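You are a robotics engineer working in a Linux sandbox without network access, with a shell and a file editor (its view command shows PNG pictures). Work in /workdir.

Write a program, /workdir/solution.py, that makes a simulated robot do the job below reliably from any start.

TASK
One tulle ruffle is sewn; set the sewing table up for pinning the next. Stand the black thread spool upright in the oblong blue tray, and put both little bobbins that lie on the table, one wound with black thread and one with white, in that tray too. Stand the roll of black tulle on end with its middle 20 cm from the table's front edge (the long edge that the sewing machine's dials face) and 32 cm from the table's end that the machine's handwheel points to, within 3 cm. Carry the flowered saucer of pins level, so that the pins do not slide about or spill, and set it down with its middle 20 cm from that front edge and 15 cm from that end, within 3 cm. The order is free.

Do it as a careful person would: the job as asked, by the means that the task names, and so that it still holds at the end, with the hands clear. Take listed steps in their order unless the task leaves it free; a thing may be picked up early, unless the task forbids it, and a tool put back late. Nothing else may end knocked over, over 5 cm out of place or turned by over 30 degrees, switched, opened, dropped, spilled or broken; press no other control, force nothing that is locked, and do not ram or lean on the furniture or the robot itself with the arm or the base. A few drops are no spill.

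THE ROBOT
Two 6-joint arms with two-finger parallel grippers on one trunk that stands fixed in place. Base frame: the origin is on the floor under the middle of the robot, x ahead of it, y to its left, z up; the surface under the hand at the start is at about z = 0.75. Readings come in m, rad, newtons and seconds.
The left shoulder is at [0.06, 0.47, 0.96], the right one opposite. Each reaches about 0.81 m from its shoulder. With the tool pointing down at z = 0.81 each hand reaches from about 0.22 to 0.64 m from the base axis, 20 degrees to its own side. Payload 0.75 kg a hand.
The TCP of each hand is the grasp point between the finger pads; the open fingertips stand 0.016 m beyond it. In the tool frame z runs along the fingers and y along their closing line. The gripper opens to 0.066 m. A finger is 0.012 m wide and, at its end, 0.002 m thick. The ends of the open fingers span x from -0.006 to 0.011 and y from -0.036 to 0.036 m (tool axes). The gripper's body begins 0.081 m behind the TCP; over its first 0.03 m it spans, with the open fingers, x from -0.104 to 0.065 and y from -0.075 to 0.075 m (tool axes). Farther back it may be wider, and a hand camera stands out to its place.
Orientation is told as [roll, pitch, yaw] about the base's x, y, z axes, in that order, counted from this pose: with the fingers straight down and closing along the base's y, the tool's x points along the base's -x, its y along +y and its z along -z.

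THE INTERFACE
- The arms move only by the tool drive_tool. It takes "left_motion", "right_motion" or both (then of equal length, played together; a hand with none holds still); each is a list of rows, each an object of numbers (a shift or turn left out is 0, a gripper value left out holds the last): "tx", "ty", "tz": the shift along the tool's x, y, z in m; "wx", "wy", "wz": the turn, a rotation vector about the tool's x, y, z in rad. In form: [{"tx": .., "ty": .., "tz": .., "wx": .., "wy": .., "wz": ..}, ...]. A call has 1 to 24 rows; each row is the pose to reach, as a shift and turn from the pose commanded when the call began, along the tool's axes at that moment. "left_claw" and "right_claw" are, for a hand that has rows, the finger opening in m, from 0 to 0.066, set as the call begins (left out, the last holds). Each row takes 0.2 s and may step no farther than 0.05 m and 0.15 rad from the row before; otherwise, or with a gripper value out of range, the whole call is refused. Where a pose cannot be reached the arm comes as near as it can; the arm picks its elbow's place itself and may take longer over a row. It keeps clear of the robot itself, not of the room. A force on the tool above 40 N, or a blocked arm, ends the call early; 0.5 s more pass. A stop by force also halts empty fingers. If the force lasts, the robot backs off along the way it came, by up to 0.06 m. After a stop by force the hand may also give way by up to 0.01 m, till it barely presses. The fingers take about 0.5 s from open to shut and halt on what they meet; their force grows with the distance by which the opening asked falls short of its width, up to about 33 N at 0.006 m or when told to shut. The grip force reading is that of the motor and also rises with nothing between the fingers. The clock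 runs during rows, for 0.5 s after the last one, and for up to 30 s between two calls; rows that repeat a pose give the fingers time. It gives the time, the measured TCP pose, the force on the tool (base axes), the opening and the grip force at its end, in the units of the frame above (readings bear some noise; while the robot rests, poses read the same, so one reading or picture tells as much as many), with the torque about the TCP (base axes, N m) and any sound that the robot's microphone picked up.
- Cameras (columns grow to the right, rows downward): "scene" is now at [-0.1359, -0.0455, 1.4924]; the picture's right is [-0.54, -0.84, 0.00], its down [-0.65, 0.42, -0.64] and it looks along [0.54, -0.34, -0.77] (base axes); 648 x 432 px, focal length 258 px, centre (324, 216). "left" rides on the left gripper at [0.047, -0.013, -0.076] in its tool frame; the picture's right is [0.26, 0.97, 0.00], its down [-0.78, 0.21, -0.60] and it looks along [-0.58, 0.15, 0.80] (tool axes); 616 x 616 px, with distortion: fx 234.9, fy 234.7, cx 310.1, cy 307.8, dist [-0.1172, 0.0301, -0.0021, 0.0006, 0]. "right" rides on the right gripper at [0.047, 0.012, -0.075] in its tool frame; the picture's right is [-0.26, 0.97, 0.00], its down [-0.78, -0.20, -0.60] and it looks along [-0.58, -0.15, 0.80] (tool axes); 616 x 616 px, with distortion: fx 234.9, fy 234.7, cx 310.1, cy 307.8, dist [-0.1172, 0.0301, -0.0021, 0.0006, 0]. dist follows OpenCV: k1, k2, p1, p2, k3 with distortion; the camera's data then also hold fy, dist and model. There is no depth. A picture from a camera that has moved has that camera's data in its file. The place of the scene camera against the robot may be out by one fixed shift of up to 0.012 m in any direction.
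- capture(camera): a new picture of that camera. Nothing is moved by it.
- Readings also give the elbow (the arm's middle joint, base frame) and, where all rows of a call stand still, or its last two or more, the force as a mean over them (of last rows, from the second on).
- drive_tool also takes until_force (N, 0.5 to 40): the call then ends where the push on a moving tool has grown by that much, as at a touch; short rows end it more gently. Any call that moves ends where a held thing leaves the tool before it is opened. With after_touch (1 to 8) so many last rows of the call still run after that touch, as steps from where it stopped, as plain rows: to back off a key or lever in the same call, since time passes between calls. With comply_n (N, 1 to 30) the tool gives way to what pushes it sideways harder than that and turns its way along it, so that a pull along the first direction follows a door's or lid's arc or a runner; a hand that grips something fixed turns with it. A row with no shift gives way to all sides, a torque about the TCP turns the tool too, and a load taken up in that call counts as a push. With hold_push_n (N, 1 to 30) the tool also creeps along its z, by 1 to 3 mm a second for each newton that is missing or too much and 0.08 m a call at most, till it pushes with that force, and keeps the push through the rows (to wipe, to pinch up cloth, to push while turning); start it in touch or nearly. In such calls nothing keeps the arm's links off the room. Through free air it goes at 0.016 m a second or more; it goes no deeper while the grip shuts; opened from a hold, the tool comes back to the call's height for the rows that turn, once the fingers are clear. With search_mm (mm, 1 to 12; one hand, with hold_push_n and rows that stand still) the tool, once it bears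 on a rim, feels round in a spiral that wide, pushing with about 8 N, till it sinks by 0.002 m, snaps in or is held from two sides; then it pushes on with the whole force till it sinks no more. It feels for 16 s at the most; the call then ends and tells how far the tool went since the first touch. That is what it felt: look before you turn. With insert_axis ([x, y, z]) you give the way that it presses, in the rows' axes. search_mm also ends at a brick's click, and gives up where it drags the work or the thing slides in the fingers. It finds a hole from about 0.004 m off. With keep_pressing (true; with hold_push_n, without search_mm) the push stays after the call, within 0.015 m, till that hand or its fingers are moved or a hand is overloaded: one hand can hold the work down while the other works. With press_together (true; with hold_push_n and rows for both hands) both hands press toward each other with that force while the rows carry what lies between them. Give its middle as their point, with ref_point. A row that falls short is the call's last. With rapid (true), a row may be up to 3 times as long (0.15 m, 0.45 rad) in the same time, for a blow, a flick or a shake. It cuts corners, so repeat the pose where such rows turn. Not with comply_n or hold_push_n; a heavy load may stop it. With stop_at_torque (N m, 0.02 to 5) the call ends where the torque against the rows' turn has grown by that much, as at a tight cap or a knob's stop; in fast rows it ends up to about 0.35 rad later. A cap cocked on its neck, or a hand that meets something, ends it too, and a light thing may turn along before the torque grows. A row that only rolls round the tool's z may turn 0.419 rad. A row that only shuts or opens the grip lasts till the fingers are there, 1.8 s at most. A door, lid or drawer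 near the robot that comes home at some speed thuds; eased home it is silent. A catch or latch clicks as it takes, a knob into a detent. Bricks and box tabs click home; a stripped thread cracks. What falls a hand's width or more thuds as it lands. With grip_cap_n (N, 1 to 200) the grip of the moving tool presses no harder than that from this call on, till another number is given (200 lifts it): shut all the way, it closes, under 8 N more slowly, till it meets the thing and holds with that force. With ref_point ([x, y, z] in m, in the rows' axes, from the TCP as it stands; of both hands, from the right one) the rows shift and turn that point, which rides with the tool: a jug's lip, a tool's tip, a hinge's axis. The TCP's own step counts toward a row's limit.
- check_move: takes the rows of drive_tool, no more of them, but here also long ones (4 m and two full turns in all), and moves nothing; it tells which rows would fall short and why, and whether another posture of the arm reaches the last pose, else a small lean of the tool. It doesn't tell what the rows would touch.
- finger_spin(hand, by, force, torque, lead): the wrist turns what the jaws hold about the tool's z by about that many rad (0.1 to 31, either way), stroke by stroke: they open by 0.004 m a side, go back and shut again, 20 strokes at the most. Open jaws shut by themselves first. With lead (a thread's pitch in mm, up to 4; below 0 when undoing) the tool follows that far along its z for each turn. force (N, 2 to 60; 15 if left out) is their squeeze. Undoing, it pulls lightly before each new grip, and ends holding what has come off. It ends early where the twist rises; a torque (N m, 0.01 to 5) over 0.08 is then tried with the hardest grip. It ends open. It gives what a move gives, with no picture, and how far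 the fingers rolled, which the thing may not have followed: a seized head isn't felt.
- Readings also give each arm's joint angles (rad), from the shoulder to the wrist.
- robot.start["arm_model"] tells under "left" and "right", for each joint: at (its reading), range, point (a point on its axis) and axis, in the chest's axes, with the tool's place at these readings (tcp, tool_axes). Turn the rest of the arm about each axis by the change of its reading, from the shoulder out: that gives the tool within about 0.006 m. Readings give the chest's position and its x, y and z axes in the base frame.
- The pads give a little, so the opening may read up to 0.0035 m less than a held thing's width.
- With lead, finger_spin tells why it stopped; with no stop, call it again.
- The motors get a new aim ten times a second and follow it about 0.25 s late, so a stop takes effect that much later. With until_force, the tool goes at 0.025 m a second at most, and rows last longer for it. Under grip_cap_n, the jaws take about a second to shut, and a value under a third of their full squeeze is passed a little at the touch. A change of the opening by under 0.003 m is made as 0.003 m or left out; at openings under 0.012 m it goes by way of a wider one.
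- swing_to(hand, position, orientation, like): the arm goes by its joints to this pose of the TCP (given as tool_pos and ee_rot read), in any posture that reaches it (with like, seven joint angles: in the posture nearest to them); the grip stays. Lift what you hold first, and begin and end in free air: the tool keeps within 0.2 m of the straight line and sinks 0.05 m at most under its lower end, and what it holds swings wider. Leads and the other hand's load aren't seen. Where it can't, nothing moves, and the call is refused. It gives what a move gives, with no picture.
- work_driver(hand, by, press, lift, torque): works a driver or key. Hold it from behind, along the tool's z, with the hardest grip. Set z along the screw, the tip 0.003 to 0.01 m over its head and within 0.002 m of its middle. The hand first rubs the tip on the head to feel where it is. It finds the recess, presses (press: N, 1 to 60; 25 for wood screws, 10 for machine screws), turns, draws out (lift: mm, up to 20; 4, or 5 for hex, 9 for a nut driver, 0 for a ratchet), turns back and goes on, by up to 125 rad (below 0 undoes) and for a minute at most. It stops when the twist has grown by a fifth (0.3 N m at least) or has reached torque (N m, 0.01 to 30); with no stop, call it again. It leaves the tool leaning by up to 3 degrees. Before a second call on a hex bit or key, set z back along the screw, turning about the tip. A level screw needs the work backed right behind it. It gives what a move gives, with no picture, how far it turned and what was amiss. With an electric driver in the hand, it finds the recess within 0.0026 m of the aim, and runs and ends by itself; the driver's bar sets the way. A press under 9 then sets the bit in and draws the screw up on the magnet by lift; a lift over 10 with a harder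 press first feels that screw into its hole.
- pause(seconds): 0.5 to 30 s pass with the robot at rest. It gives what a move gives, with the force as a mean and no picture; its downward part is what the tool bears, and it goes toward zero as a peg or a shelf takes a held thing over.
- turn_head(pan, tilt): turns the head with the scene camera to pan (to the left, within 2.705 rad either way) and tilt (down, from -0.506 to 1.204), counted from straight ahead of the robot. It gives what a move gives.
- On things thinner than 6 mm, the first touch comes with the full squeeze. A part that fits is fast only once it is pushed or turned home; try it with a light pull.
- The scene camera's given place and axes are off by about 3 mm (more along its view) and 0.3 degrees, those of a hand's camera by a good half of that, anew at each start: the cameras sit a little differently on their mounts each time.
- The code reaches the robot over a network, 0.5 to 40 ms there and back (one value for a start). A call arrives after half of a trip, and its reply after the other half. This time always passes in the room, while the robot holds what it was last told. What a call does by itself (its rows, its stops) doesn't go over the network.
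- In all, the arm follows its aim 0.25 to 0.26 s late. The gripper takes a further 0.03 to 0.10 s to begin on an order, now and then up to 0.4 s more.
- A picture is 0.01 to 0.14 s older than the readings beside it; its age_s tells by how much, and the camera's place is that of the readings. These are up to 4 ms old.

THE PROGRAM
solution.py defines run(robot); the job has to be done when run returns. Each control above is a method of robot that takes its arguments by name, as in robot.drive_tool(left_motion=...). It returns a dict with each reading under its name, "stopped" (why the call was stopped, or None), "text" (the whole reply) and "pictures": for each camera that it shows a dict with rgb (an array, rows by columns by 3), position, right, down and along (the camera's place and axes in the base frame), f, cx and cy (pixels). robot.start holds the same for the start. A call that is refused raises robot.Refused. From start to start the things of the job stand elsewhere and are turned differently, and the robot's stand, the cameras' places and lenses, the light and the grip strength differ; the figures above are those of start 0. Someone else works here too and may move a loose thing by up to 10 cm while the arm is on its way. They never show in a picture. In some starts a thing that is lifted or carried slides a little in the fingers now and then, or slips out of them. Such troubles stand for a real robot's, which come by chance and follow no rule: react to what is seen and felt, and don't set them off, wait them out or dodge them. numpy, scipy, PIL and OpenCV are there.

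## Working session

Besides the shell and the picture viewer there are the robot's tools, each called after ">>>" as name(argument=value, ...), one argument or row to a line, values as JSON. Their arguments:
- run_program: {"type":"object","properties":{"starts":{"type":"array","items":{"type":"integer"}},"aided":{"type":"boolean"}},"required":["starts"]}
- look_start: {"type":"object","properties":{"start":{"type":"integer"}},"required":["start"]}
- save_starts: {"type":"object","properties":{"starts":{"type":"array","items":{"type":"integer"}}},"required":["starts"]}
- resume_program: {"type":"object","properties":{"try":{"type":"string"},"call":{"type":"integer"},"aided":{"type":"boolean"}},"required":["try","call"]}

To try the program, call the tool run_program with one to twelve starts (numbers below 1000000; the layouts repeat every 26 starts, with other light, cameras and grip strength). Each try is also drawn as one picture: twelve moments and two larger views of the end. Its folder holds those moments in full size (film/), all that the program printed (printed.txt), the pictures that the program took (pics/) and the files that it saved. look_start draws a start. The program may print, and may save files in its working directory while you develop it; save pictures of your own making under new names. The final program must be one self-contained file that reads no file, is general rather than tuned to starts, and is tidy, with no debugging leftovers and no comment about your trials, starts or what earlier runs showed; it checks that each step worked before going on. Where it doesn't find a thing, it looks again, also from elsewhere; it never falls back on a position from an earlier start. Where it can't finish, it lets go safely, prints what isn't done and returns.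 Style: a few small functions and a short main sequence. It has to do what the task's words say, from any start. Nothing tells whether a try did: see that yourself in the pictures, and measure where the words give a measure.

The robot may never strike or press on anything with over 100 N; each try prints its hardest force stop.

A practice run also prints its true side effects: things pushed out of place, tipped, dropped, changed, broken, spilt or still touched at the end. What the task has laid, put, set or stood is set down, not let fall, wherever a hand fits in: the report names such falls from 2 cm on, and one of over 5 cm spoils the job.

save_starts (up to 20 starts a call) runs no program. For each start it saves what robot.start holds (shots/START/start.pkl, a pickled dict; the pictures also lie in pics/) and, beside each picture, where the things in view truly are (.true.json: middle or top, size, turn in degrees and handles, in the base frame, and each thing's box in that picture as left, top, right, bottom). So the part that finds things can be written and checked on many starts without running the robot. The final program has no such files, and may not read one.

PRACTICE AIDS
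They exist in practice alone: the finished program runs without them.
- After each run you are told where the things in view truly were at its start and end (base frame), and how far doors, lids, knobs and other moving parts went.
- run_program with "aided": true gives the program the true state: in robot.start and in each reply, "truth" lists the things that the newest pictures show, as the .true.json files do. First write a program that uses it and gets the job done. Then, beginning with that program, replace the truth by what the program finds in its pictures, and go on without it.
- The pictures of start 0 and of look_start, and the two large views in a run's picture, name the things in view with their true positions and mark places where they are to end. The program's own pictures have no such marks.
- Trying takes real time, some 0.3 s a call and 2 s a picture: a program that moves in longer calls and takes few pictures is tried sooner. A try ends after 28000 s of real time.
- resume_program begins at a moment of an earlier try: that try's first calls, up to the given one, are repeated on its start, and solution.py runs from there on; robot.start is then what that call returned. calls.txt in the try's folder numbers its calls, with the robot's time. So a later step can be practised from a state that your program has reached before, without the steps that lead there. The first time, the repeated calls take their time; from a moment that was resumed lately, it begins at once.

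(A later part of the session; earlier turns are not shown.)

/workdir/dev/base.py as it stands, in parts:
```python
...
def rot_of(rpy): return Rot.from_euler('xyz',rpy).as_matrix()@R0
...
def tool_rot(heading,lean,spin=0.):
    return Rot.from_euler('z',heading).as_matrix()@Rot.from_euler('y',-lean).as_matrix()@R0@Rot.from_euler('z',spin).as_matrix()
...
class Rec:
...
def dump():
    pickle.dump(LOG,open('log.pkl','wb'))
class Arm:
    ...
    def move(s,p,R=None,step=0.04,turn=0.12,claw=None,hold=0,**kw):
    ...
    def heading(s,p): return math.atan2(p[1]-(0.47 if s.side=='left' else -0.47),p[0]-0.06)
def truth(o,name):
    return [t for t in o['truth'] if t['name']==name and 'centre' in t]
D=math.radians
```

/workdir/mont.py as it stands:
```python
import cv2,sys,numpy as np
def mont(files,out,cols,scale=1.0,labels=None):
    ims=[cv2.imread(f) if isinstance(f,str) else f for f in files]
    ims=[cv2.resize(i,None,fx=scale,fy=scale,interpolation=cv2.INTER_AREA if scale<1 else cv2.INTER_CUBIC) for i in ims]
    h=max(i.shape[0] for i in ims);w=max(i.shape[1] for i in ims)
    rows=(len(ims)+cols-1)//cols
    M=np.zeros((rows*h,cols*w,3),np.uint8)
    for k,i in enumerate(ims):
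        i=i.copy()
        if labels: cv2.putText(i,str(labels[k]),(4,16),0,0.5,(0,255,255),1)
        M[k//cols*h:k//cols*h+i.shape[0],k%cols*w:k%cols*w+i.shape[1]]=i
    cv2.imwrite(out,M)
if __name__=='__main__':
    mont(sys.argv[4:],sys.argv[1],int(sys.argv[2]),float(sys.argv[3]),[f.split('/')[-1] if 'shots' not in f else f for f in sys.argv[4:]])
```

View /workdir/v/a.png

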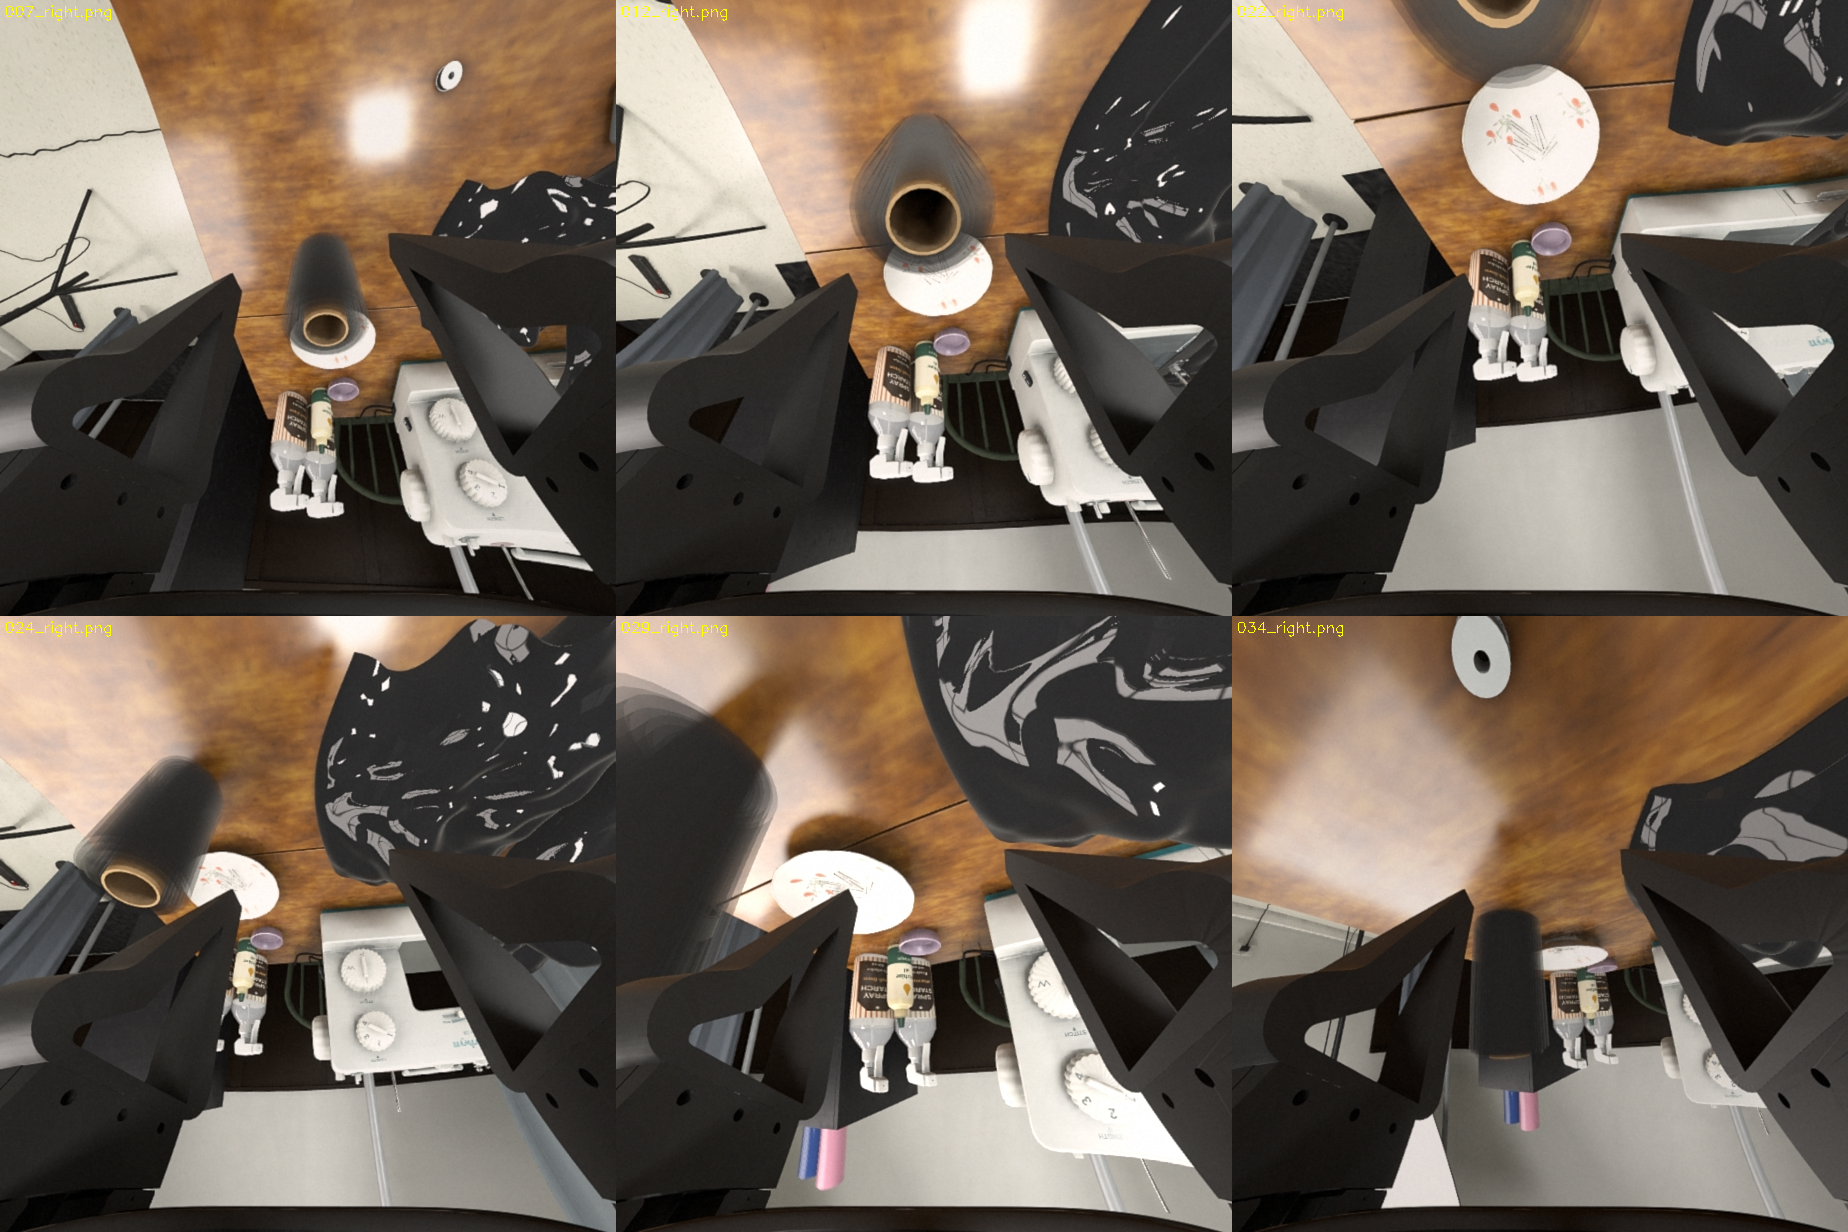

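View /workdir/v/b.png

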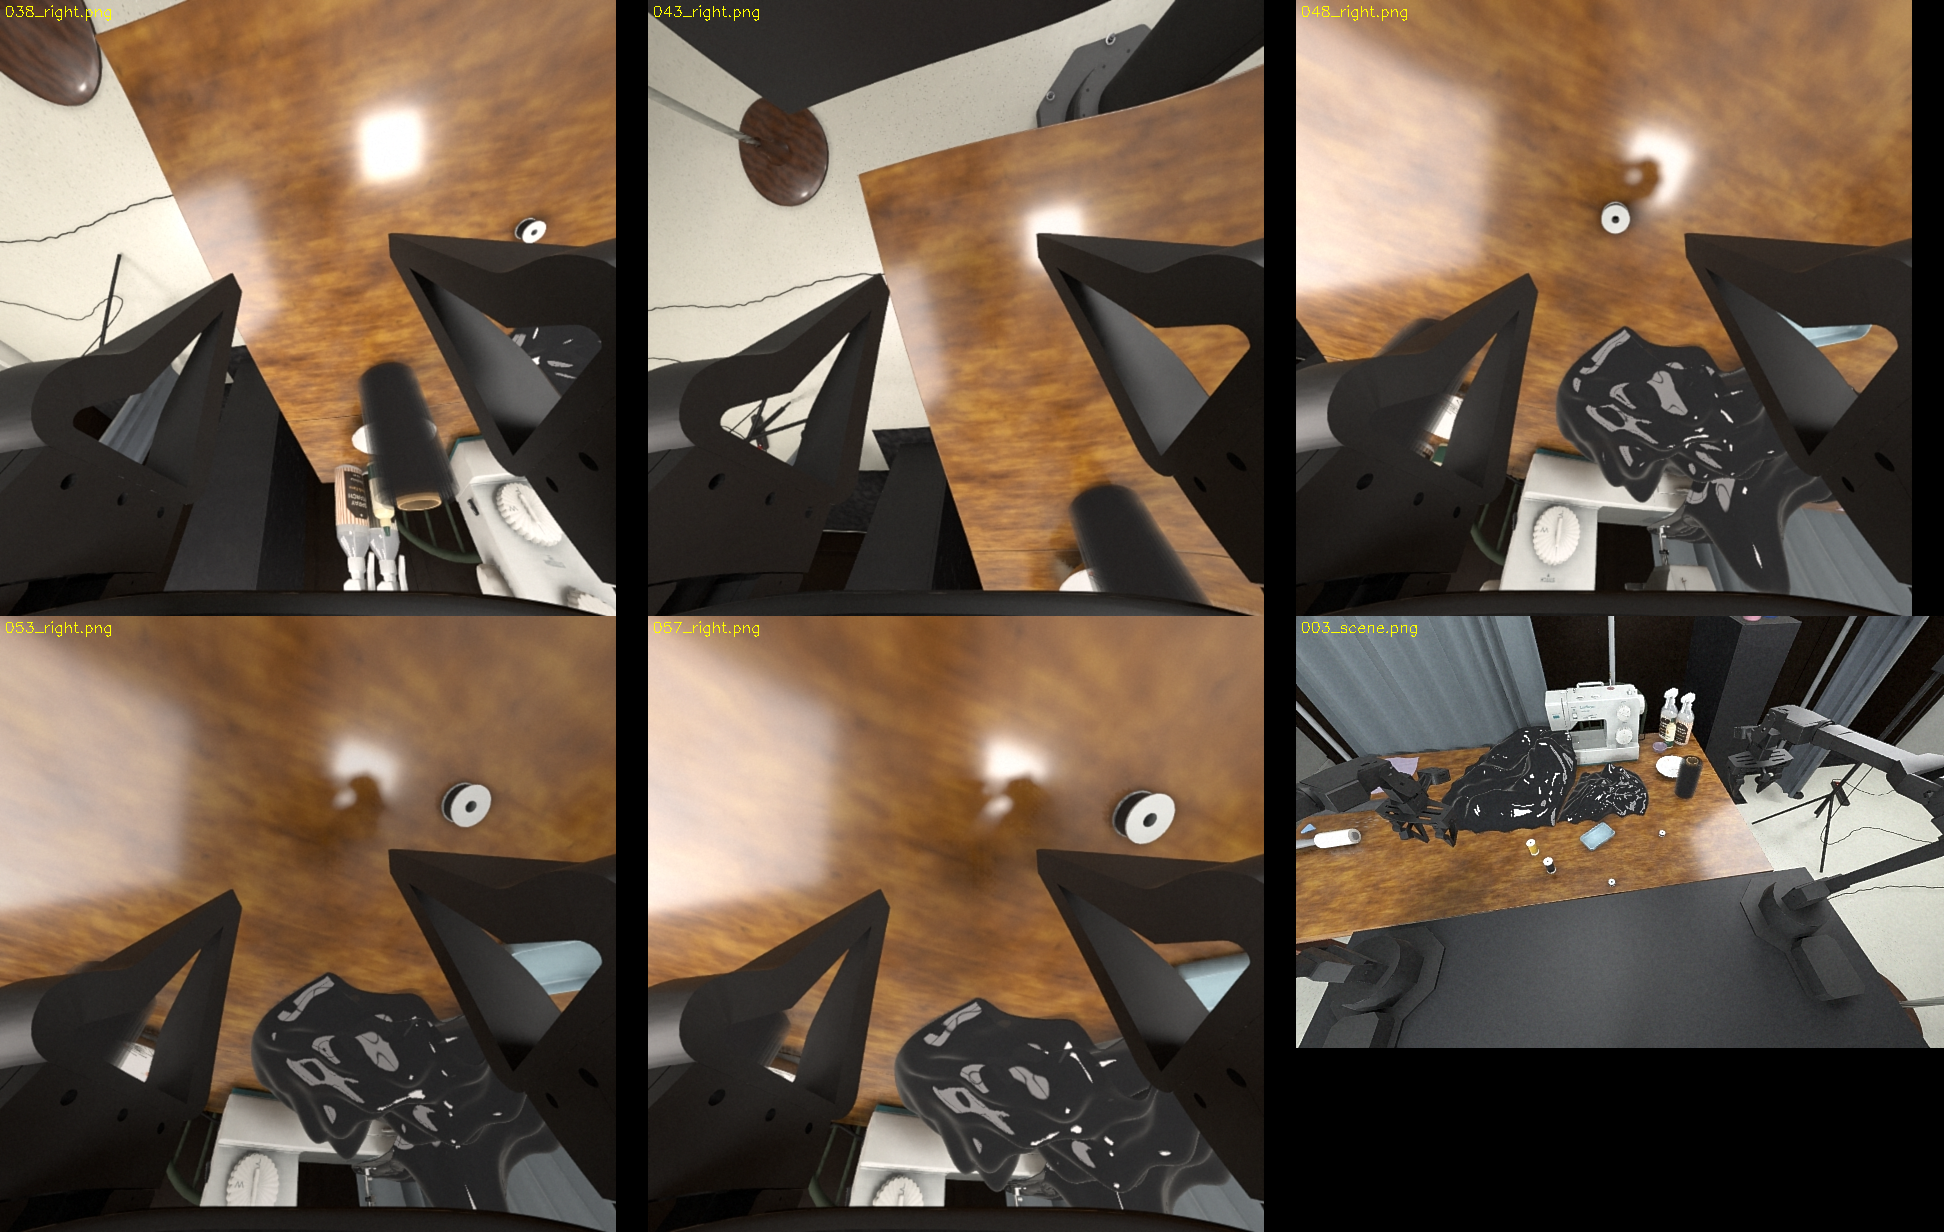

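```bash
cd /workdir; f=$(ls runs/004_start0/pics/*_left.png | tail -n +2); python3 mont.py v/a.png 3 0.8 $f; ls runs/004_start0/film
```

```text
00_0s.png
01_4s.png
02_15s.png
03_21s.png
04_27s.png
05_40s.png
06_46s.png
07_57s.png
08_63s.png
09_70s.png
10_81s.png
11_84s.png
```

View /workdir/v/a.png

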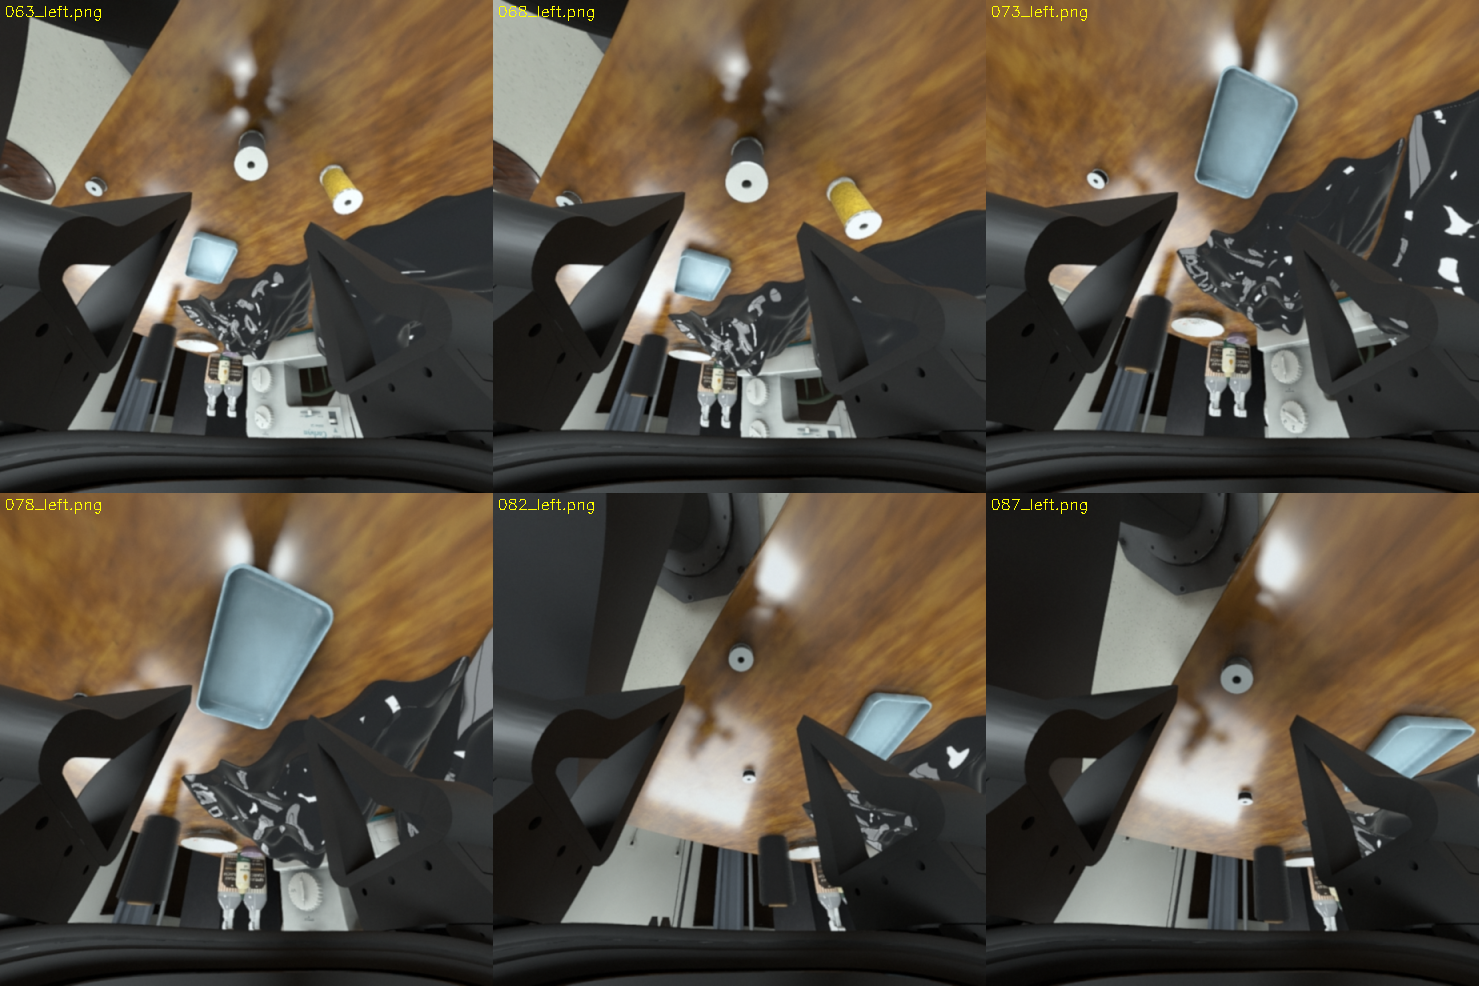

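View /workdir/runs/004_start0/film.png

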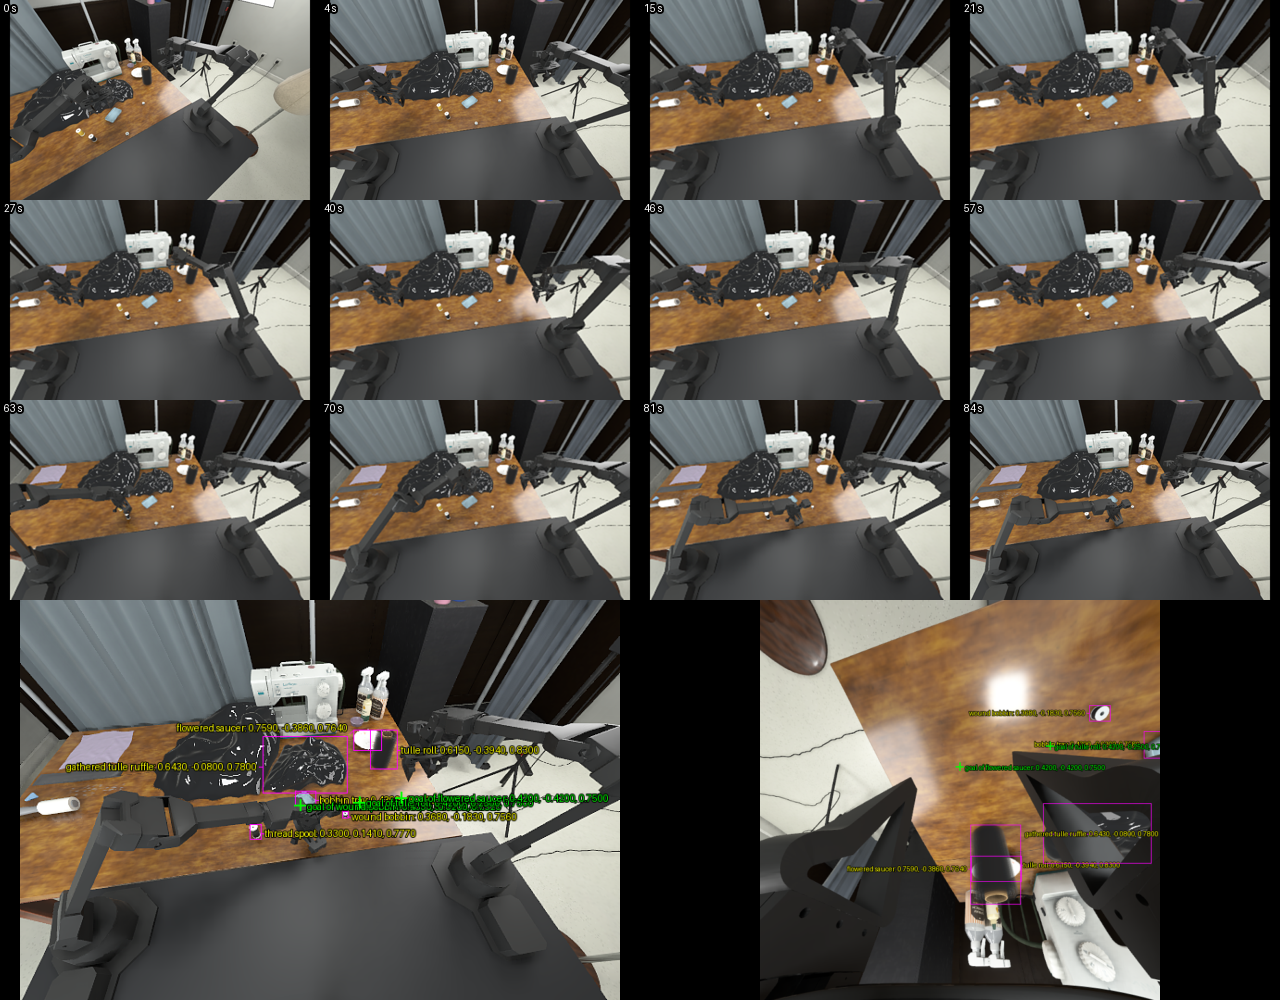

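```bash
cd /workdir; cat > dev/geo.py <<'E'
import numpy as np, cv2, pickle
from scipy.spatial.transform import Rotation as Rot
class Cam:
    def __init__(s,p):
        s.rgb=p['rgb']; s.p=np.array(p['position'],float)
        R=np.c_[p['right'],p['down'],p['along']]; u,_,v=np.linalg.svd(R); s.R=u@v
        s.K=np.array([[p['f'],0,p['cx']],[0,p.get('fy',p['f']),p['cy']],[0,0,1.]]); s.dist=np.array(p.get('dist',np.zeros(5)),float)
    def proj(s,X):
        Y=(np.atleast_2d(X)-s.p)@s.R
        return cv2.projectPoints(Y,np.zeros(3),np.zeros(3),s.K,s.dist)[0].reshape(-1,2)
    def rays(s,uv):
        n=cv2.undistortPointsIter(np.array(uv,float).reshape(-1,1,2),s.K,s.dist,None,None,(3,40,1e-6)).reshape(-1,2)
        return np.c_[n,np.ones(len(n))]@s.R.T
    def on(s,uv,z):
        r=s.rays(uv); return s.p+r*((z-s.p[2])/r[:,2])[:,None]
def circ(c,r,n=60):
    a=np.linspace(0,2*np.pi,n); return np.array(c)+np.c_[r*np.cos(a),r*np.sin(a),0*a]
def overlay(cam,truth):
    im=cv2.cvtColor(cam.rgb,cv2.COLOR_RGB2BGR).copy()
    def pl(X):
        Y=(X-cam.p)@cam.R
        if (Y[:,2]<0.02).any() or (np.abs(Y[:,:2]/Y[:,2:]).max()>2.5): return
        cv2.polylines(im,[(cam.proj(X)*16).astype(np.int32)],False,(0,255,0),1,cv2.LINE_AA,4)
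    for t in truth:
        if 'foot_top_z' not in t: continue
        c=[*t['centre'][:2],t['foot_top_z'][1]]
        if t['name']=='bobbin tray':
            a=np.radians(t['yaw']); M=np.array([[np.cos(a),-np.sin(a),0],[np.sin(a),np.cos(a),0],[0,0,1]])
            pl(c+np.array([[1,1,0],[1,-1,0],[-1,-1,0],[-1,1,0],[1,1,0]])*[.035,.055,0]@M.T)
        else: pl(circ(c,0.021 if t['name']=='tulle roll' else t['size'][0]/2))
    return im
def load(run):
    return pickle.load(open(f'/workdir/runs/{run}/log.pkl','rb'))
E
cat > dev/a1.py <<'E'
import sys; sys.path[:0]=['/workdir','/workdir/dev']
from geo import *; from mont import mont
L=load('004_start0'); ims=[]
for n,k,o in L:
    if n=='capture':
        c=Cam(o['pictures'][k['camera']]); ims.append(overlay(c,o['truth']))
mont([ims[i] for i in (0,2,3,9,12,15)],'v/a.png',3,0.8)
E
python3 dev/a1.py
```

```text
(no output)
```

View /workdir/v/a.png

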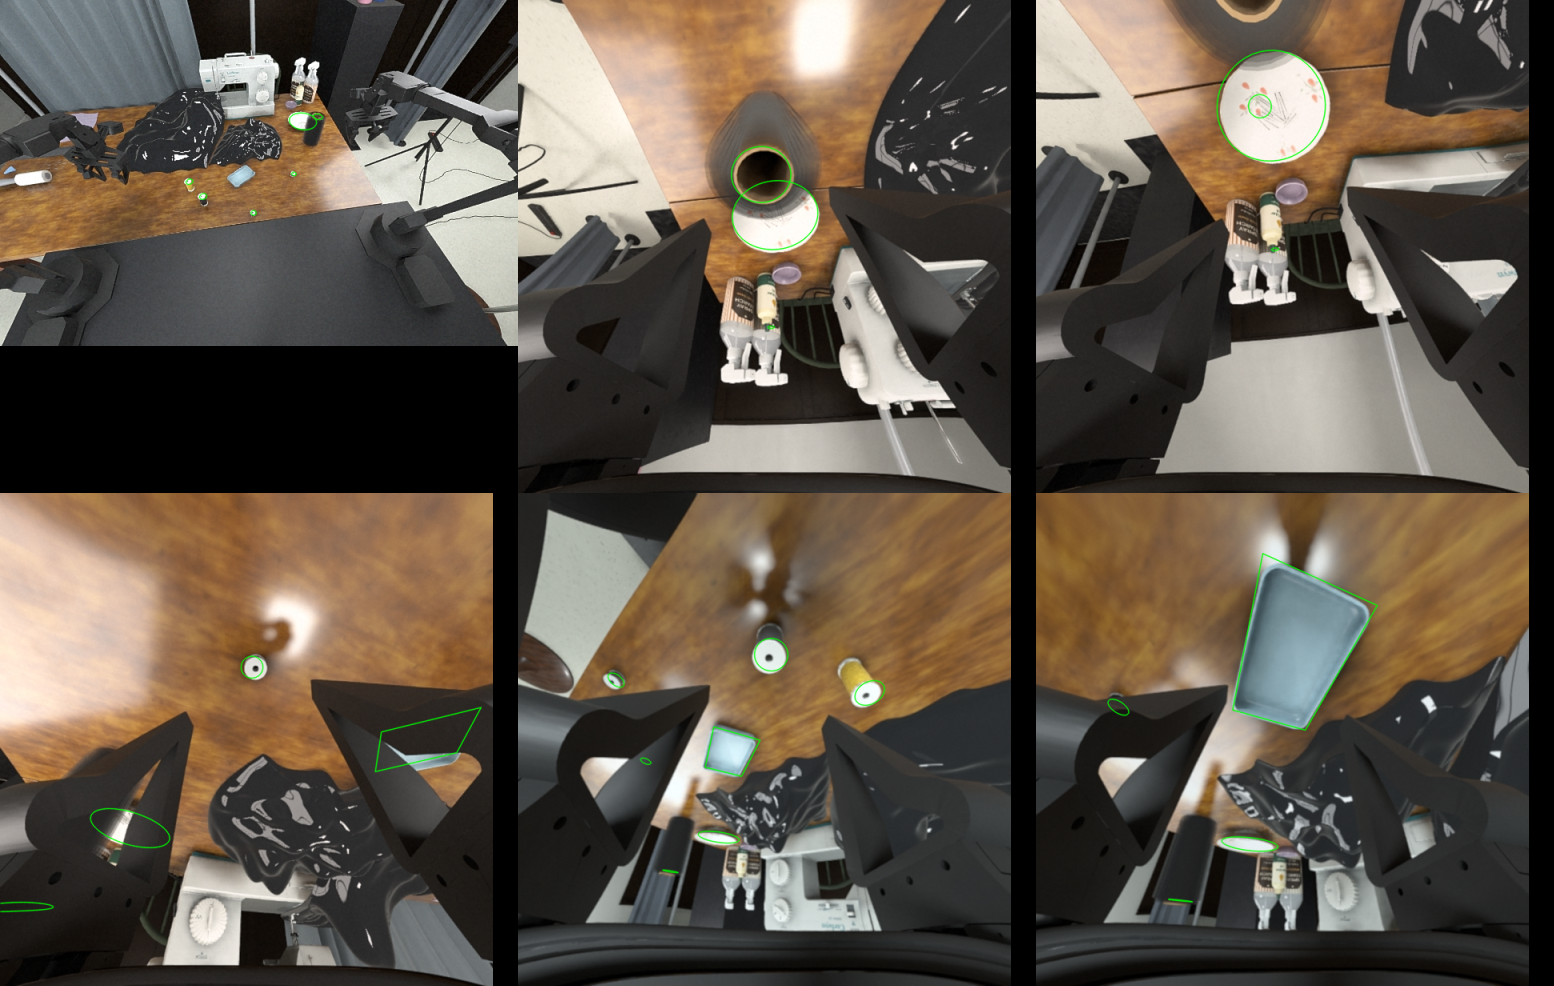

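```bash
cd /workdir; cat > dev/a2.py <<'E'
import sys,json; sys.path[:0]=['/workdir','/workdir/dev']
from geo import *; from mont import mont
from scipy.optimize import least_squares
ims=[]
for s in range(40):
    d=pickle.load(open(f'shots/{s}/start.pkl','rb')); out=f'{s:2d} '
    for cn in ('left','right','scene'):
        c=Cam(d['pictures'][cn]); T=json.load(open(f'shots/{s}/pics/000_{cn}.true.json'))['things']
        if cn=='left' and s in (1,2,3,5,7,9): ims.append(overlay(c,T))
        X=[];U=[]
        for t in T:
            if 'box' in t and 'foot_top_z' in t:
                X.append(t['centre']); b=t['box']; U.append([(b[0]+b[2])/2,(b[1]+b[3])/2])
        e=c.proj(np.array(X))-U
        out+=f' | {cn} n{len(X)} med {np.round(np.median(e,0),1)}'
    print(out, [round(d['pictures'][c]['f']) for c in ('left','right')])
mont(ims,'v/a.png',3,0.8)
E
python3 dev/a2.py
```

```text
 0  | left n5 med [2.3 5.4] | right n4 med [-1.7 -9.6] | scene n7 med [ 2.  -0.2] [235, 235]
 1  | left n7 med [6.6 3.5] | right n3 med [ -7.1 -11.9] | scene n7 med [-0.   0.9] [235, 235]
 2  | left n6 med [ 9.2 17.9] | right n4 med [-4.8 -3.1] | scene n7 med [0.4 1.9] [235, 235]
 3  | left n7 med [11.2 11.2] | right n5 med [12.7 -7.5] | scene n7 med [-0.  1.] [235, 235]
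 4  | left n7 med [  0.3 -11.3] | right n3 med [-10.6  -4.4] | scene n6 med [ 1.7 -0.5] [235, 235]
 5  | left n7 med [-1.8 -0.7] | right n6 med [1.6 8.6] | scene n7 med [-0.4  1.4] [235, 235]
 6  | left n7 med [-11.3  -4.5] | right n4 med [  2.4 -10.1] | scene n7 med [ 1.7 -0.1] [235, 235]
 7  | left n6 med [-5.9  3.5] | right n3 med [10.8  2.6] | scene n7 med [ 0.1 -2.9] [235, 235]
 8  | left n7 med [-2.7 -8.6] | right n4 med [-3.3 -6.6] | scene n7 med [0.3 0.6] [235, 235]
 9  | left n7 med [8.4 4.1] | right n4 med [ 3.3 -3.6] | scene n7 med [-0.7  0.2] [235, 235]
10  | left n7 med [ 5.4 17. ] | right n6 med [ 8.8 -8. ] | scene n7 med [2.8 1.5] [235, 235]
11  | left n7 med [ 0.1 -2.5] | right n3 med [-17.5   9.8] | scene n7 med [ 1.  -1.1] [235, 235]
12  | left n7 med [ 7.4 12.7] | right n4 med [7.8 0.1] | scene n7 med [2.7 1.9] [235, 235]
13  | left n7 med [  2.1 -15.1] | right n5 med [  5.4 -10.4] | scene n7 med [2.  0.6] [235, 235]
14  | left n7 med [ 7.3 -1.6] | right n5 med [ 0.4 -1.7] | scene n7 med [ 0.6 -0.3] [235, 235]
15  | left n7 med [-0.8  2. ] | right n5 med [24.5 -7.6] | scene n7 med [1.2 2.4] [235, 235]
16  | left n7 med [ 4.7 -1.4] | right n3 med [10.7 -1.6] | scene n7 med [1.1 5.4] [235, 235]
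17  | left n7 med [ -0.5 -15.1] | right n5 med [-11.1  10. ] | scene n7 med [0.8 1. ] [235, 235]
18  | left n7 med [11.1 -2.7] | right n2 med [ -7.3 -10.7] | scene n7 med [-1.2  1.1] [235, 235]
19  | left n7 med [-9.3  7. ] | right n5 med [ 34.3 -10.8] | scene n7 med [ 1.9 -0.9] [235, 235]
20  | left n7 med [-8.1  6.9] | right n4 med [-2.8 -5.9] | scene n7 med [ 1.5 -0.1] [235, 235]
21  | left n7 med [-3.8  4. ] | right n3 med [-3.8  0.1] | scene n7 med [-1.6  2.8] [235, 235]
22  | left n7 med [ 4.  13.1] | right n5 med [-11.4   7.2] | scene n7 med [0.2 2.2] [235, 235]
23  | left n6 med [-11.6  -0.1] | right n5 med [-11.6   6.5] | scene n7 med [2.2 0.8] [235, 235]
24  | left n6 med [ 6.1 14.9] | right n4 med [-3.   6.3] | scene n7 med [-0.8  1.5] [235, 235]
25  | left n5 med [-15.7  19.2] | right n4 med [-2.8 -3.2] | scene n6 med [ 2.4 -0.3] [235, 235]
26  | left n7 med [5.5 7.6] | right n4 med [-1.  -5.2] | scene n7 med [1.  0.1] [235, 235]
27  | left n6 med [6.6 2.1] | right n6 med [ 3.5 -0.6] | scene n7 med [2.  1.9] [235, 235]
28  | left n6 med [10.4 24.5] | right n4 med [ 0.9 -5.1] | scene n7 med [-3.3  1.3] [235, 235]
29  | left n7 med [10.5 11.5] | right n5 med [ 15.4 -10.5] | scene n7 med [-0.2  2.3] [235, 235]
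30  | left n6 med [  1.4 -13.7] | right n5 med [-8.  -1.5] | scene n7 med [ 1.2 -0.4] [235, 235]
31  | left n7 med [-0.1 -5.2] | right n2 med [-6.8 -0.4] | scene n7 med [0.9 1.9] [235, 235]
32  | left n6 med [ -7.5 -12.6] | right n5 med [ 6.9 -6.9] | scene n7 med [-0.3  5. ] [235, 235]
33  | left n7 med [-4.6  0.9] | right n3 med [ 5.4 -1.9] | scene n7 med [-0.4  1.9] [235, 235]
34  | left n7 med [-2.9 -7.7] | right n6 med [-0.3 -9.3] | scene n7 med [0.2 2.7] [235, 235]
35  | left n7 med [6.  3.1] | right n5 med [ 1.2 -5.5] | scene n7 med [ 1.6 -2. ] [235, 235]
36  | left n7 med [6.4 7.6] | right n3 med [ 5.8 -8.4] | scene n7 med [0.3 3.1] [235, 235]
37  | left n7 med [ 0.1 -5.1] | right n4 med [-19.8  21.2] | scene n7 med [2.  2.8] [235, 235]
38  | left n6 med [ 7.1 11.7] | right n5 med [11.9 -3.5] | scene n7 med [2.8 4.6] [235, 235]
39  | left n6 med [  0.6 -14.4] | right n6 med [ 3.4 -9. ] | scene n7 med [-4.3  0.9] [235, 235]
```

View /workdir/v/a.png

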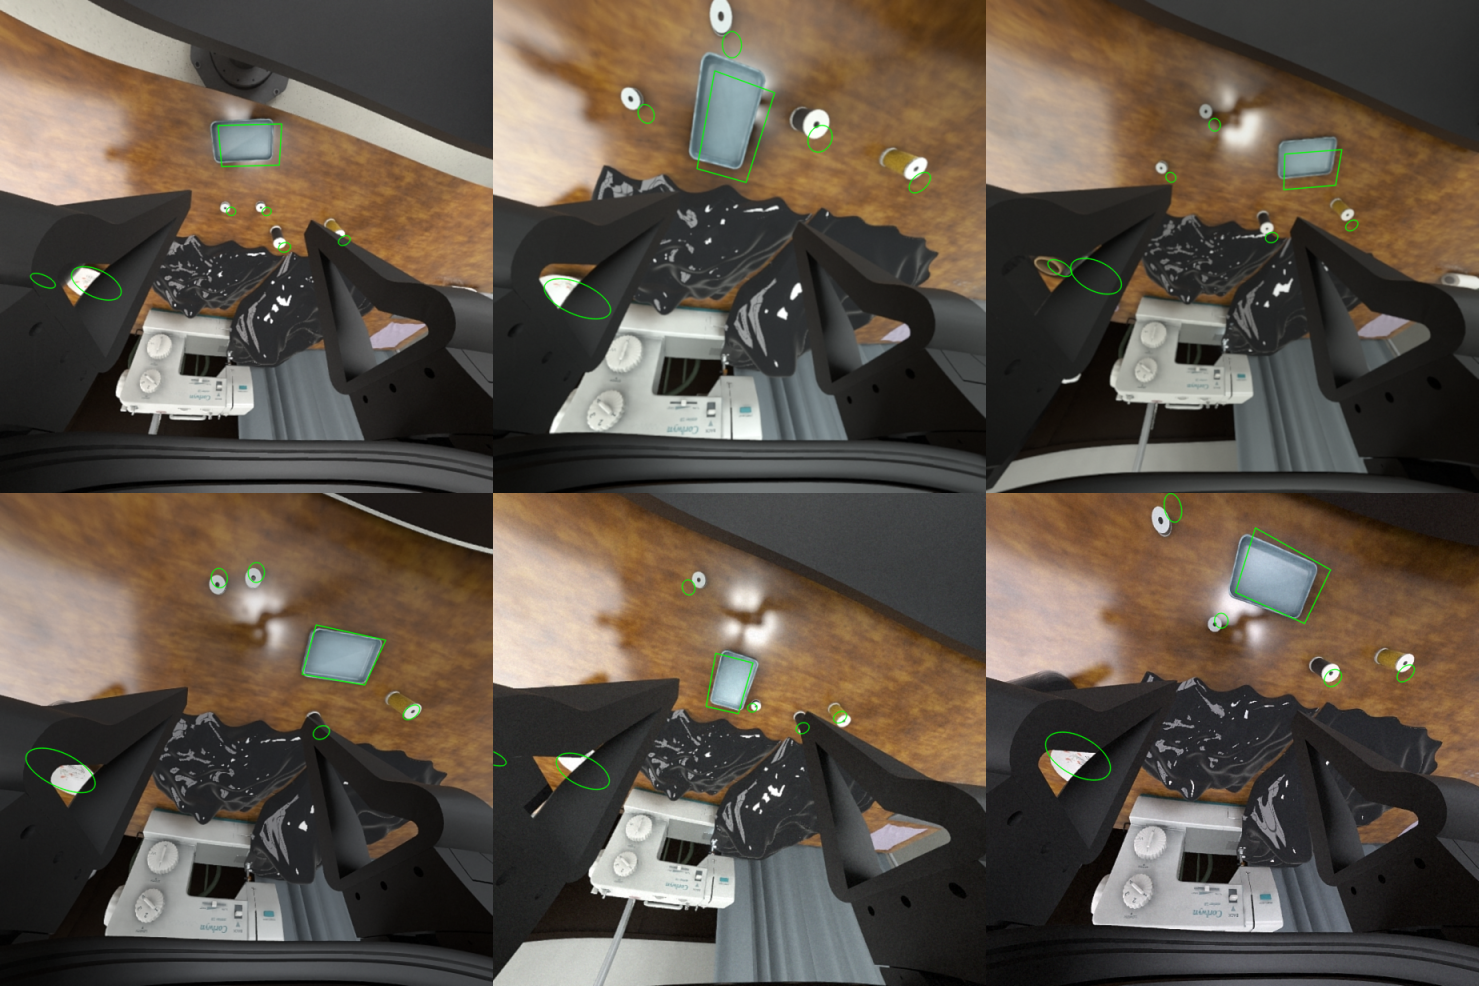

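```bash
cd /workdir; cat > dev/kin.py <<'E'
import numpy as np
from scipy.spatial.transform import Rotation as Rot
J=[0,1,3,4,5,6]
class Kin:
    def __init__(s,start,side):
        m=start['arm_model'][side]; c=np.array(start['chest position'])
        s.at=np.array(m['at'])[J]; s.rng=np.array(m['range'])[J]; s.pt=np.array(m['point'])[J]+c; s.ax=np.array(m['axis'])[J]; s.ax/=np.linalg.norm(s.ax,axis=1)[:,None]
        s.tcp=np.array(m['tcp'])+c; u,_,v=np.linalg.svd(np.array(m['tool_axes']).T); s.R=u@v
    def fk(s,q):
        R=np.eye(3); t=np.zeros(3); A=[];P=[]
        for a,p,d in zip(s.ax,s.pt,q-s.at):
            A.append(R@a); P.append(R@p+t)
            M=Rot.from_rotvec(a*d).as_matrix(); t=t+R@(p-M@p); R=R@M
        p=R@s.tcp+t; A=np.array(A);P=np.array(P)
        return p,R@s.R,np.r_[np.cross(A,p-P).T,A.T],P
    def ik(s,p,R,q):
        q=np.array(q,float)
        for i in range(60):
            p1,R1,Jm,_=s.fk(q); e=np.r_[p-p1,Rot.from_matrix(R@R1.T).as_rotvec()]
            if np.abs(e).max()<1e-6: return q
            d=np.linalg.solve(Jm.T@Jm+1e-6*np.eye(6),Jm.T@e); q+=d*min(1,0.3/np.abs(d).max())
        return None
E
cat > dev/a3.py <<'E'
import sys,json; sys.path[:0]=['/workdir','/workdir/dev']
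from geo import *; from kin import *; from base import rot_of
np.set_printoptions(precision=1,suppress=True,linewidth=160)
for s in range(8):
    d=pickle.load(open(f'shots/{s}/start.pkl','rb'))
    for cn in ('left','right'):
        c=Cam(d['pictures'][cn]); R=rot_of(d[cn+'_ee_rot']); p=np.array(d[cn+'_tool_pos'])
        print(s,cn,R.T@(c.p-p)*1e3,np.degrees(Rot.from_matrix(R.T@c.R).as_euler('xyz')),end='  |  ')
    print()
L=load('004_start0'); st=L[0][2]
for side in ('right','left'):
    K=Kin(st,side); cp=np.array(st[side+'_tool_pos']); cR=rot_of(st[side+'_ee_rot']); qc=np.array(st[side+'_joint angles'])[J]
    for n,k,o in L:
        if n=='drive_tool' and side+'_motion' in k:
            r=k[side+'_motion'][-1]; cp=cp+cR@[r['tx'],r['ty'],r['tz']]; cR=cR@Rot.from_rotvec([r['wx'],r['wy'],r['wz']]).as_matrix()
            q=np.array(o[side+'_joint angles'])[J]; qn=K.ik(cp,cR,q)
            print(side,'q',np.degrees(q),'dq',np.degrees(qn-qc),'err mrad',(q-qn)*1e3,'fk',(K.fk(q)[0]-o[side+'_tool_pos'])*1e3); qc=qn
E
python3 dev/a3.py
```

```text
0 left [ 47.2 -12.2 -76.3] [-36.7  -0.   75.2]  |  0 right [ 46.3  12.7 -75.6] [-36.8   0.  104.8]  |  
1 left [ 47.4 -12.7 -76.2] [-36.6   0.   75.1]  |  1 right [ 47.4  13.8 -75.7] [-36.6   0.  104.9]  |  
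2 left [ 47.5 -12.5 -76.4] [-36.7   0.   75.3]  |  2 right [ 47.1  14.1 -75.6] [-36.6  -0.  105. ]  |  
3 left [ 46.9 -12.9 -76.5] [-36.6  -0.1  75.1]  |  3 right [ 48.8  12.5 -75.8] [-36.7  -0.  104.8]  |  
4 left [ 47.5 -12.3 -76.3] [-36.6   0.1  75.1]  |  4 right [ 45.8  12.8 -75.7] [-36.6   0.1 104.7]  |  
5 left [ 47.2 -12.5 -76.2] [-36.6   0.1  75.1]  |  5 right [ 48.2  13.4 -75.7] [-36.6   0.  104.8]  |  
6 left [ 47.  -12.3 -76.2] [-36.6   0.1  75.2]  |  6 right [ 46.3  11.7 -75.8] [-36.5  -0.  104.9]  |  
7 left [ 47.4 -12.4 -76.2] [-36.6   0.   75.1]  |  7 right [ 45.9  13.3 -75.3] [-36.6   0.  104.8]  |  
right q [ 9.3 20.2 73.7 -0.1 86.1  1.9] dq [  1.4  33.5 -40.6  -0.    6.6  -6.4] err mrad [-3.5 -9.3 12.3 -2.  -3.5  4.3] fk [-0.  -0.2  0.1]
right q [ 8.  36.3 53.4  0.  81.1 -0.1] dq [ -1.7  15.5 -19.3  -0.   -6.2  -1.7] err mrad [ 3.9  0.5 -4.4  0.  16.9 -1.2] fk [-0.1  0.5  0.5]
right q [ 7.1 37.8 49.6  0.6 63.7 -1.2] dq [ -1.    1.3  -3.4   0.6 -17.8  -1.2] err mrad [  5.8   4.6 -10.8  -0.1  25.2   0. ] fk [-0.2  0.1 -0.4]
right q [25.3 28.3 66.6 -6.6 67.7 18.8] dq [ 18.5 -11.7  17.1  -6.9   5.6  20.1] err mrad [  0.4  43.4 -12.6  -4.   -3.4  -1.3] fk [-0.   0.6  0.5]
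right q [ 23.4  50.1  49.  -15.4  60.9  38. ] dq [ -2.4  24.8 -19.7  -8.8  -6.6  18.9] err mrad [  8.1 -10.3  24.8  -4.5  -6.9   3.8] fk [ 0.1  0.2 -0. ]
right q [ 38.6  24.1 107.  -40.5  41.7  87.4] dq [ 15.9 -28.4  60.  -25.3 -20.2  49.9] err mrad [-3.  32.6 -8.6 -0.6 10.  -5.9] fk [-0.2  0.1 -0.3]
right q [  4.5  -1.  124.3  -0.3  57.    4.3] dq [-35.  -24.4  17.3  40.5  16.2 -83.9] err mrad [ 12.4  20.4 -10.1  -5.1  -5.8   9.2] fk [ 0.2  0.  -0.3]
right q [ -5.1   6.7 126.9  -1.8  65.   -4.2] dq [-9.4  9.5  2.7 -2.1  7.7 -8.1] err mrad [  7.9 -11.7 -12.    5.6  -0.6   3.4] fk [ 0.  -0.1 -0.1]
right q [ 31.3  20.8 100.8  -0.3  58.8   0.4] dq [ 37.1  13.9 -27.4   2.1  -6.3   4.3] err mrad [-5.1 -7.4 11.  -5.   2.   7.8] fk [ 0.5 -0.3  0. ]
right q [ 31.5  26.3 101.9  -0.4  51.4   0.5] dq [ 0.   5.4  2.4  0.  -7.8 -0. ] err mrad [ -1.1  -5.9 -11.9  -7.    9.3   9.8] fk [-0.1  0.7 -0.2]
right q [ 31.5  29.3 102.7  -0.5  47.6   0.5] dq [-0.   3.1  0.6  0.  -3.7 -0. ] err mrad [-1.1 -7.6 -8.7 -9.1  7.7  9.8] fk [0.2 0.2 0. ]
right q [ 14.1  -5.9 119.5   0.   66.8  13.5] dq [-18.  -36.9  16.6   0.   20.3  13.6] err mrad [  9.1  23.   -4.9  -0.2 -11.5  -0. ] fk [-0.3 -0.1 -0.2]
left q [ 26.4 -15.5 118.    0.7  77.4   6.3] dq [-31.  -59.6  75.5   0.  -16.9 -50.9] err mrad [-2.6  5.  -5.6 11.9 -2.7 -3.6] fk [ 0.2 -0.  -0.2]
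left q [ 50.4  13.5 106.6   0.5  49.7   0. ] dq [ 24.1  30.4 -12.1  -0.  -28.3  -6.6] err mrad [ -3.7 -18.6   8.3   8.9   6.4   0.9] fk [-0.5 -0.1 -0.9]
left q [ 50.5  18.1 108.4   0.3  42.4  -0.1] dq [ 0.   4.8  2.8  0.  -7.6 -0. ] err mrad [ -2.7 -22.6  -9.8   4.9  12.5  -1.1] fk [ 0.1  0.7 -0.4]
left q [52.4 57.4 29.1  0.  83.   0.3] dq [  1.7  38.2 -78.9  -0.   40.7   0. ] err mrad [  2.5  -2.5 -17.4  -0.1  11.    5.8] fk [-0.1  0.1 -0.2]
left q [52.4 58.3 39.1  0.  72.2  0.3] dq [  0.    1.4   8.8  -0.  -10.2  -0. ] err mrad [  2.5 -10.3   2.7  -0.1  -0.2   5.8] fk [ 0.2 -0.  -0.6]
left q [69.5 40.2 70.  -0.5 61.3  0.4] dq [ 17.2 -20.5  31.9   0.  -11.4  -0. ] err mrad [  0.   31.2 -14.3  -9.1   9.3   7.8] fk [ 0.5  0.5 -0.6]
left q [69.6 43.2 73.7 -0.5 52.3  0.2] dq [ 0.   6.1  3.2  0.  -9.3 -0. ] err mrad [  2.  -22.7  -6.   -9.1  13.8   3.8] fk [-0.7 -0.1 -0.3]
```

```bash
cd /workdir; cat >> dev/base.py <<'E'
def settle(a,p,R=None,n=4,tol=0.0015,**kw):
    p=np.array(p,float); R=a.cR if R is None else R
    a.move(p,R,**kw)
    for i in range(n):
        e=p-a.p
        if np.linalg.norm(e)<tol: break
        a.move(a.cp+e,R@a.R.T@a.cR)
E
cat > dev/e2.py <<'E'
def run(robot):
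    robot=Rec(robot)
    try: main(robot)
    finally: dump()
def main(robot):
    L=Arm(robot,'left');Rr=Arm(robot,'right')
    robot.turn_head(pan=-0.3,tilt=0.9)
    L.move([0.36,0.06,1.04],tool_rot(D(-70),D(0)))
    Rr.move([0.36,-0.3,0.95],tool_rot(D(60),D(50)))
    Rr.move([0.36,-0.0,0.90],tool_rot(D(90),D(90)))
    robot.capture(camera='left'); robot.capture(camera='scene')
    Rr.move(Rr.cp,claw=0.0,hold=3)
    robot.capture(camera='left'); robot.capture(camera='right')
    Rr.move(Rr.cp,tool_rot(D(90),D(90),D(-90)))
    robot.capture(camera='left'); robot.capture(camera='scene')
    Rr.move([0.36,-0.3,0.98],tool_rot(D(60),D(50)),claw=0.05)
    L.move([0.36,0.0,0.95],tool_rot(D(-50),D(30)))
    roll=np.array(truth(robot.start,'tulle roll')[0]['centre'])
    h=Rr.heading(roll); R=tool_rot(h,D(12))
    g=roll+R[:,1]*0.025; g[2]=0.90
    Rr.move(g+[-0.1,0,0.12],R)
    settle(Rr,g+[0,0,0.05],R)
    o=robot.capture(camera='right'); roll=np.array(truth(o,'tulle roll')[0]['centre']); print(roll)
    g=roll+R[:,1]*0.025; g[2]=0.90
    settle(Rr,g+[0,0,0.04],R)
    settle(Rr,g,R)
    robot.capture(camera='right')
    Rr.move(Rr.cp,claw=0.0,hold=5)
    o=robot.capture(camera='right'); print(truth(o,'tulle roll'))
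    Rr.move(Rr.cp+[0,0,0.05],step=0.01)
    o=robot.capture(camera='right'); print(truth(o,'tulle roll')); robot.capture(camera='left')
    goal=np.array([0.42,-0.25,0.93])+R[:,1]*0.025+[0.0,0.0,0]
    goal[1]+=0.1; goal[0]+=0.03
    Rr.move(goal+[0,0,0.02],step=0.015)
    o=robot.capture(camera='right'); print(truth(o,'tulle roll'))
    for i in range(4):
        Rr.move(Rr.cp+[0,0,-0.015],step=0.005); o=robot.capture(camera='right'); print(truth(o,'tulle roll'))
    Rr.move(Rr.cp,claw=0.05,hold=5)
    Rr.move(Rr.cp+[0,0,0.1],step=0.02)
    o=robot.capture(camera='right'); print(truth(o,'tulle roll'))
    Rr.move([0.5,-0.4,1.0],tool_rot(0,D(20)),claw=0.066)
    for p,hd,ln,sp in (([0.66,-0.39,0.83],0,20,0),([0.62,-0.39,0.84],0,40,0),([0.62,-0.39,0.825],0,45,0),([0.64,-0.39,0.82],0,45,0)):
        settle(Rr,p,tool_rot(D(hd),D(ln),D(sp)),n=2); robot.capture(camera='right')
E
cat dev/base.py dev/e2.py > solution.py
```

```text
(no output)
```

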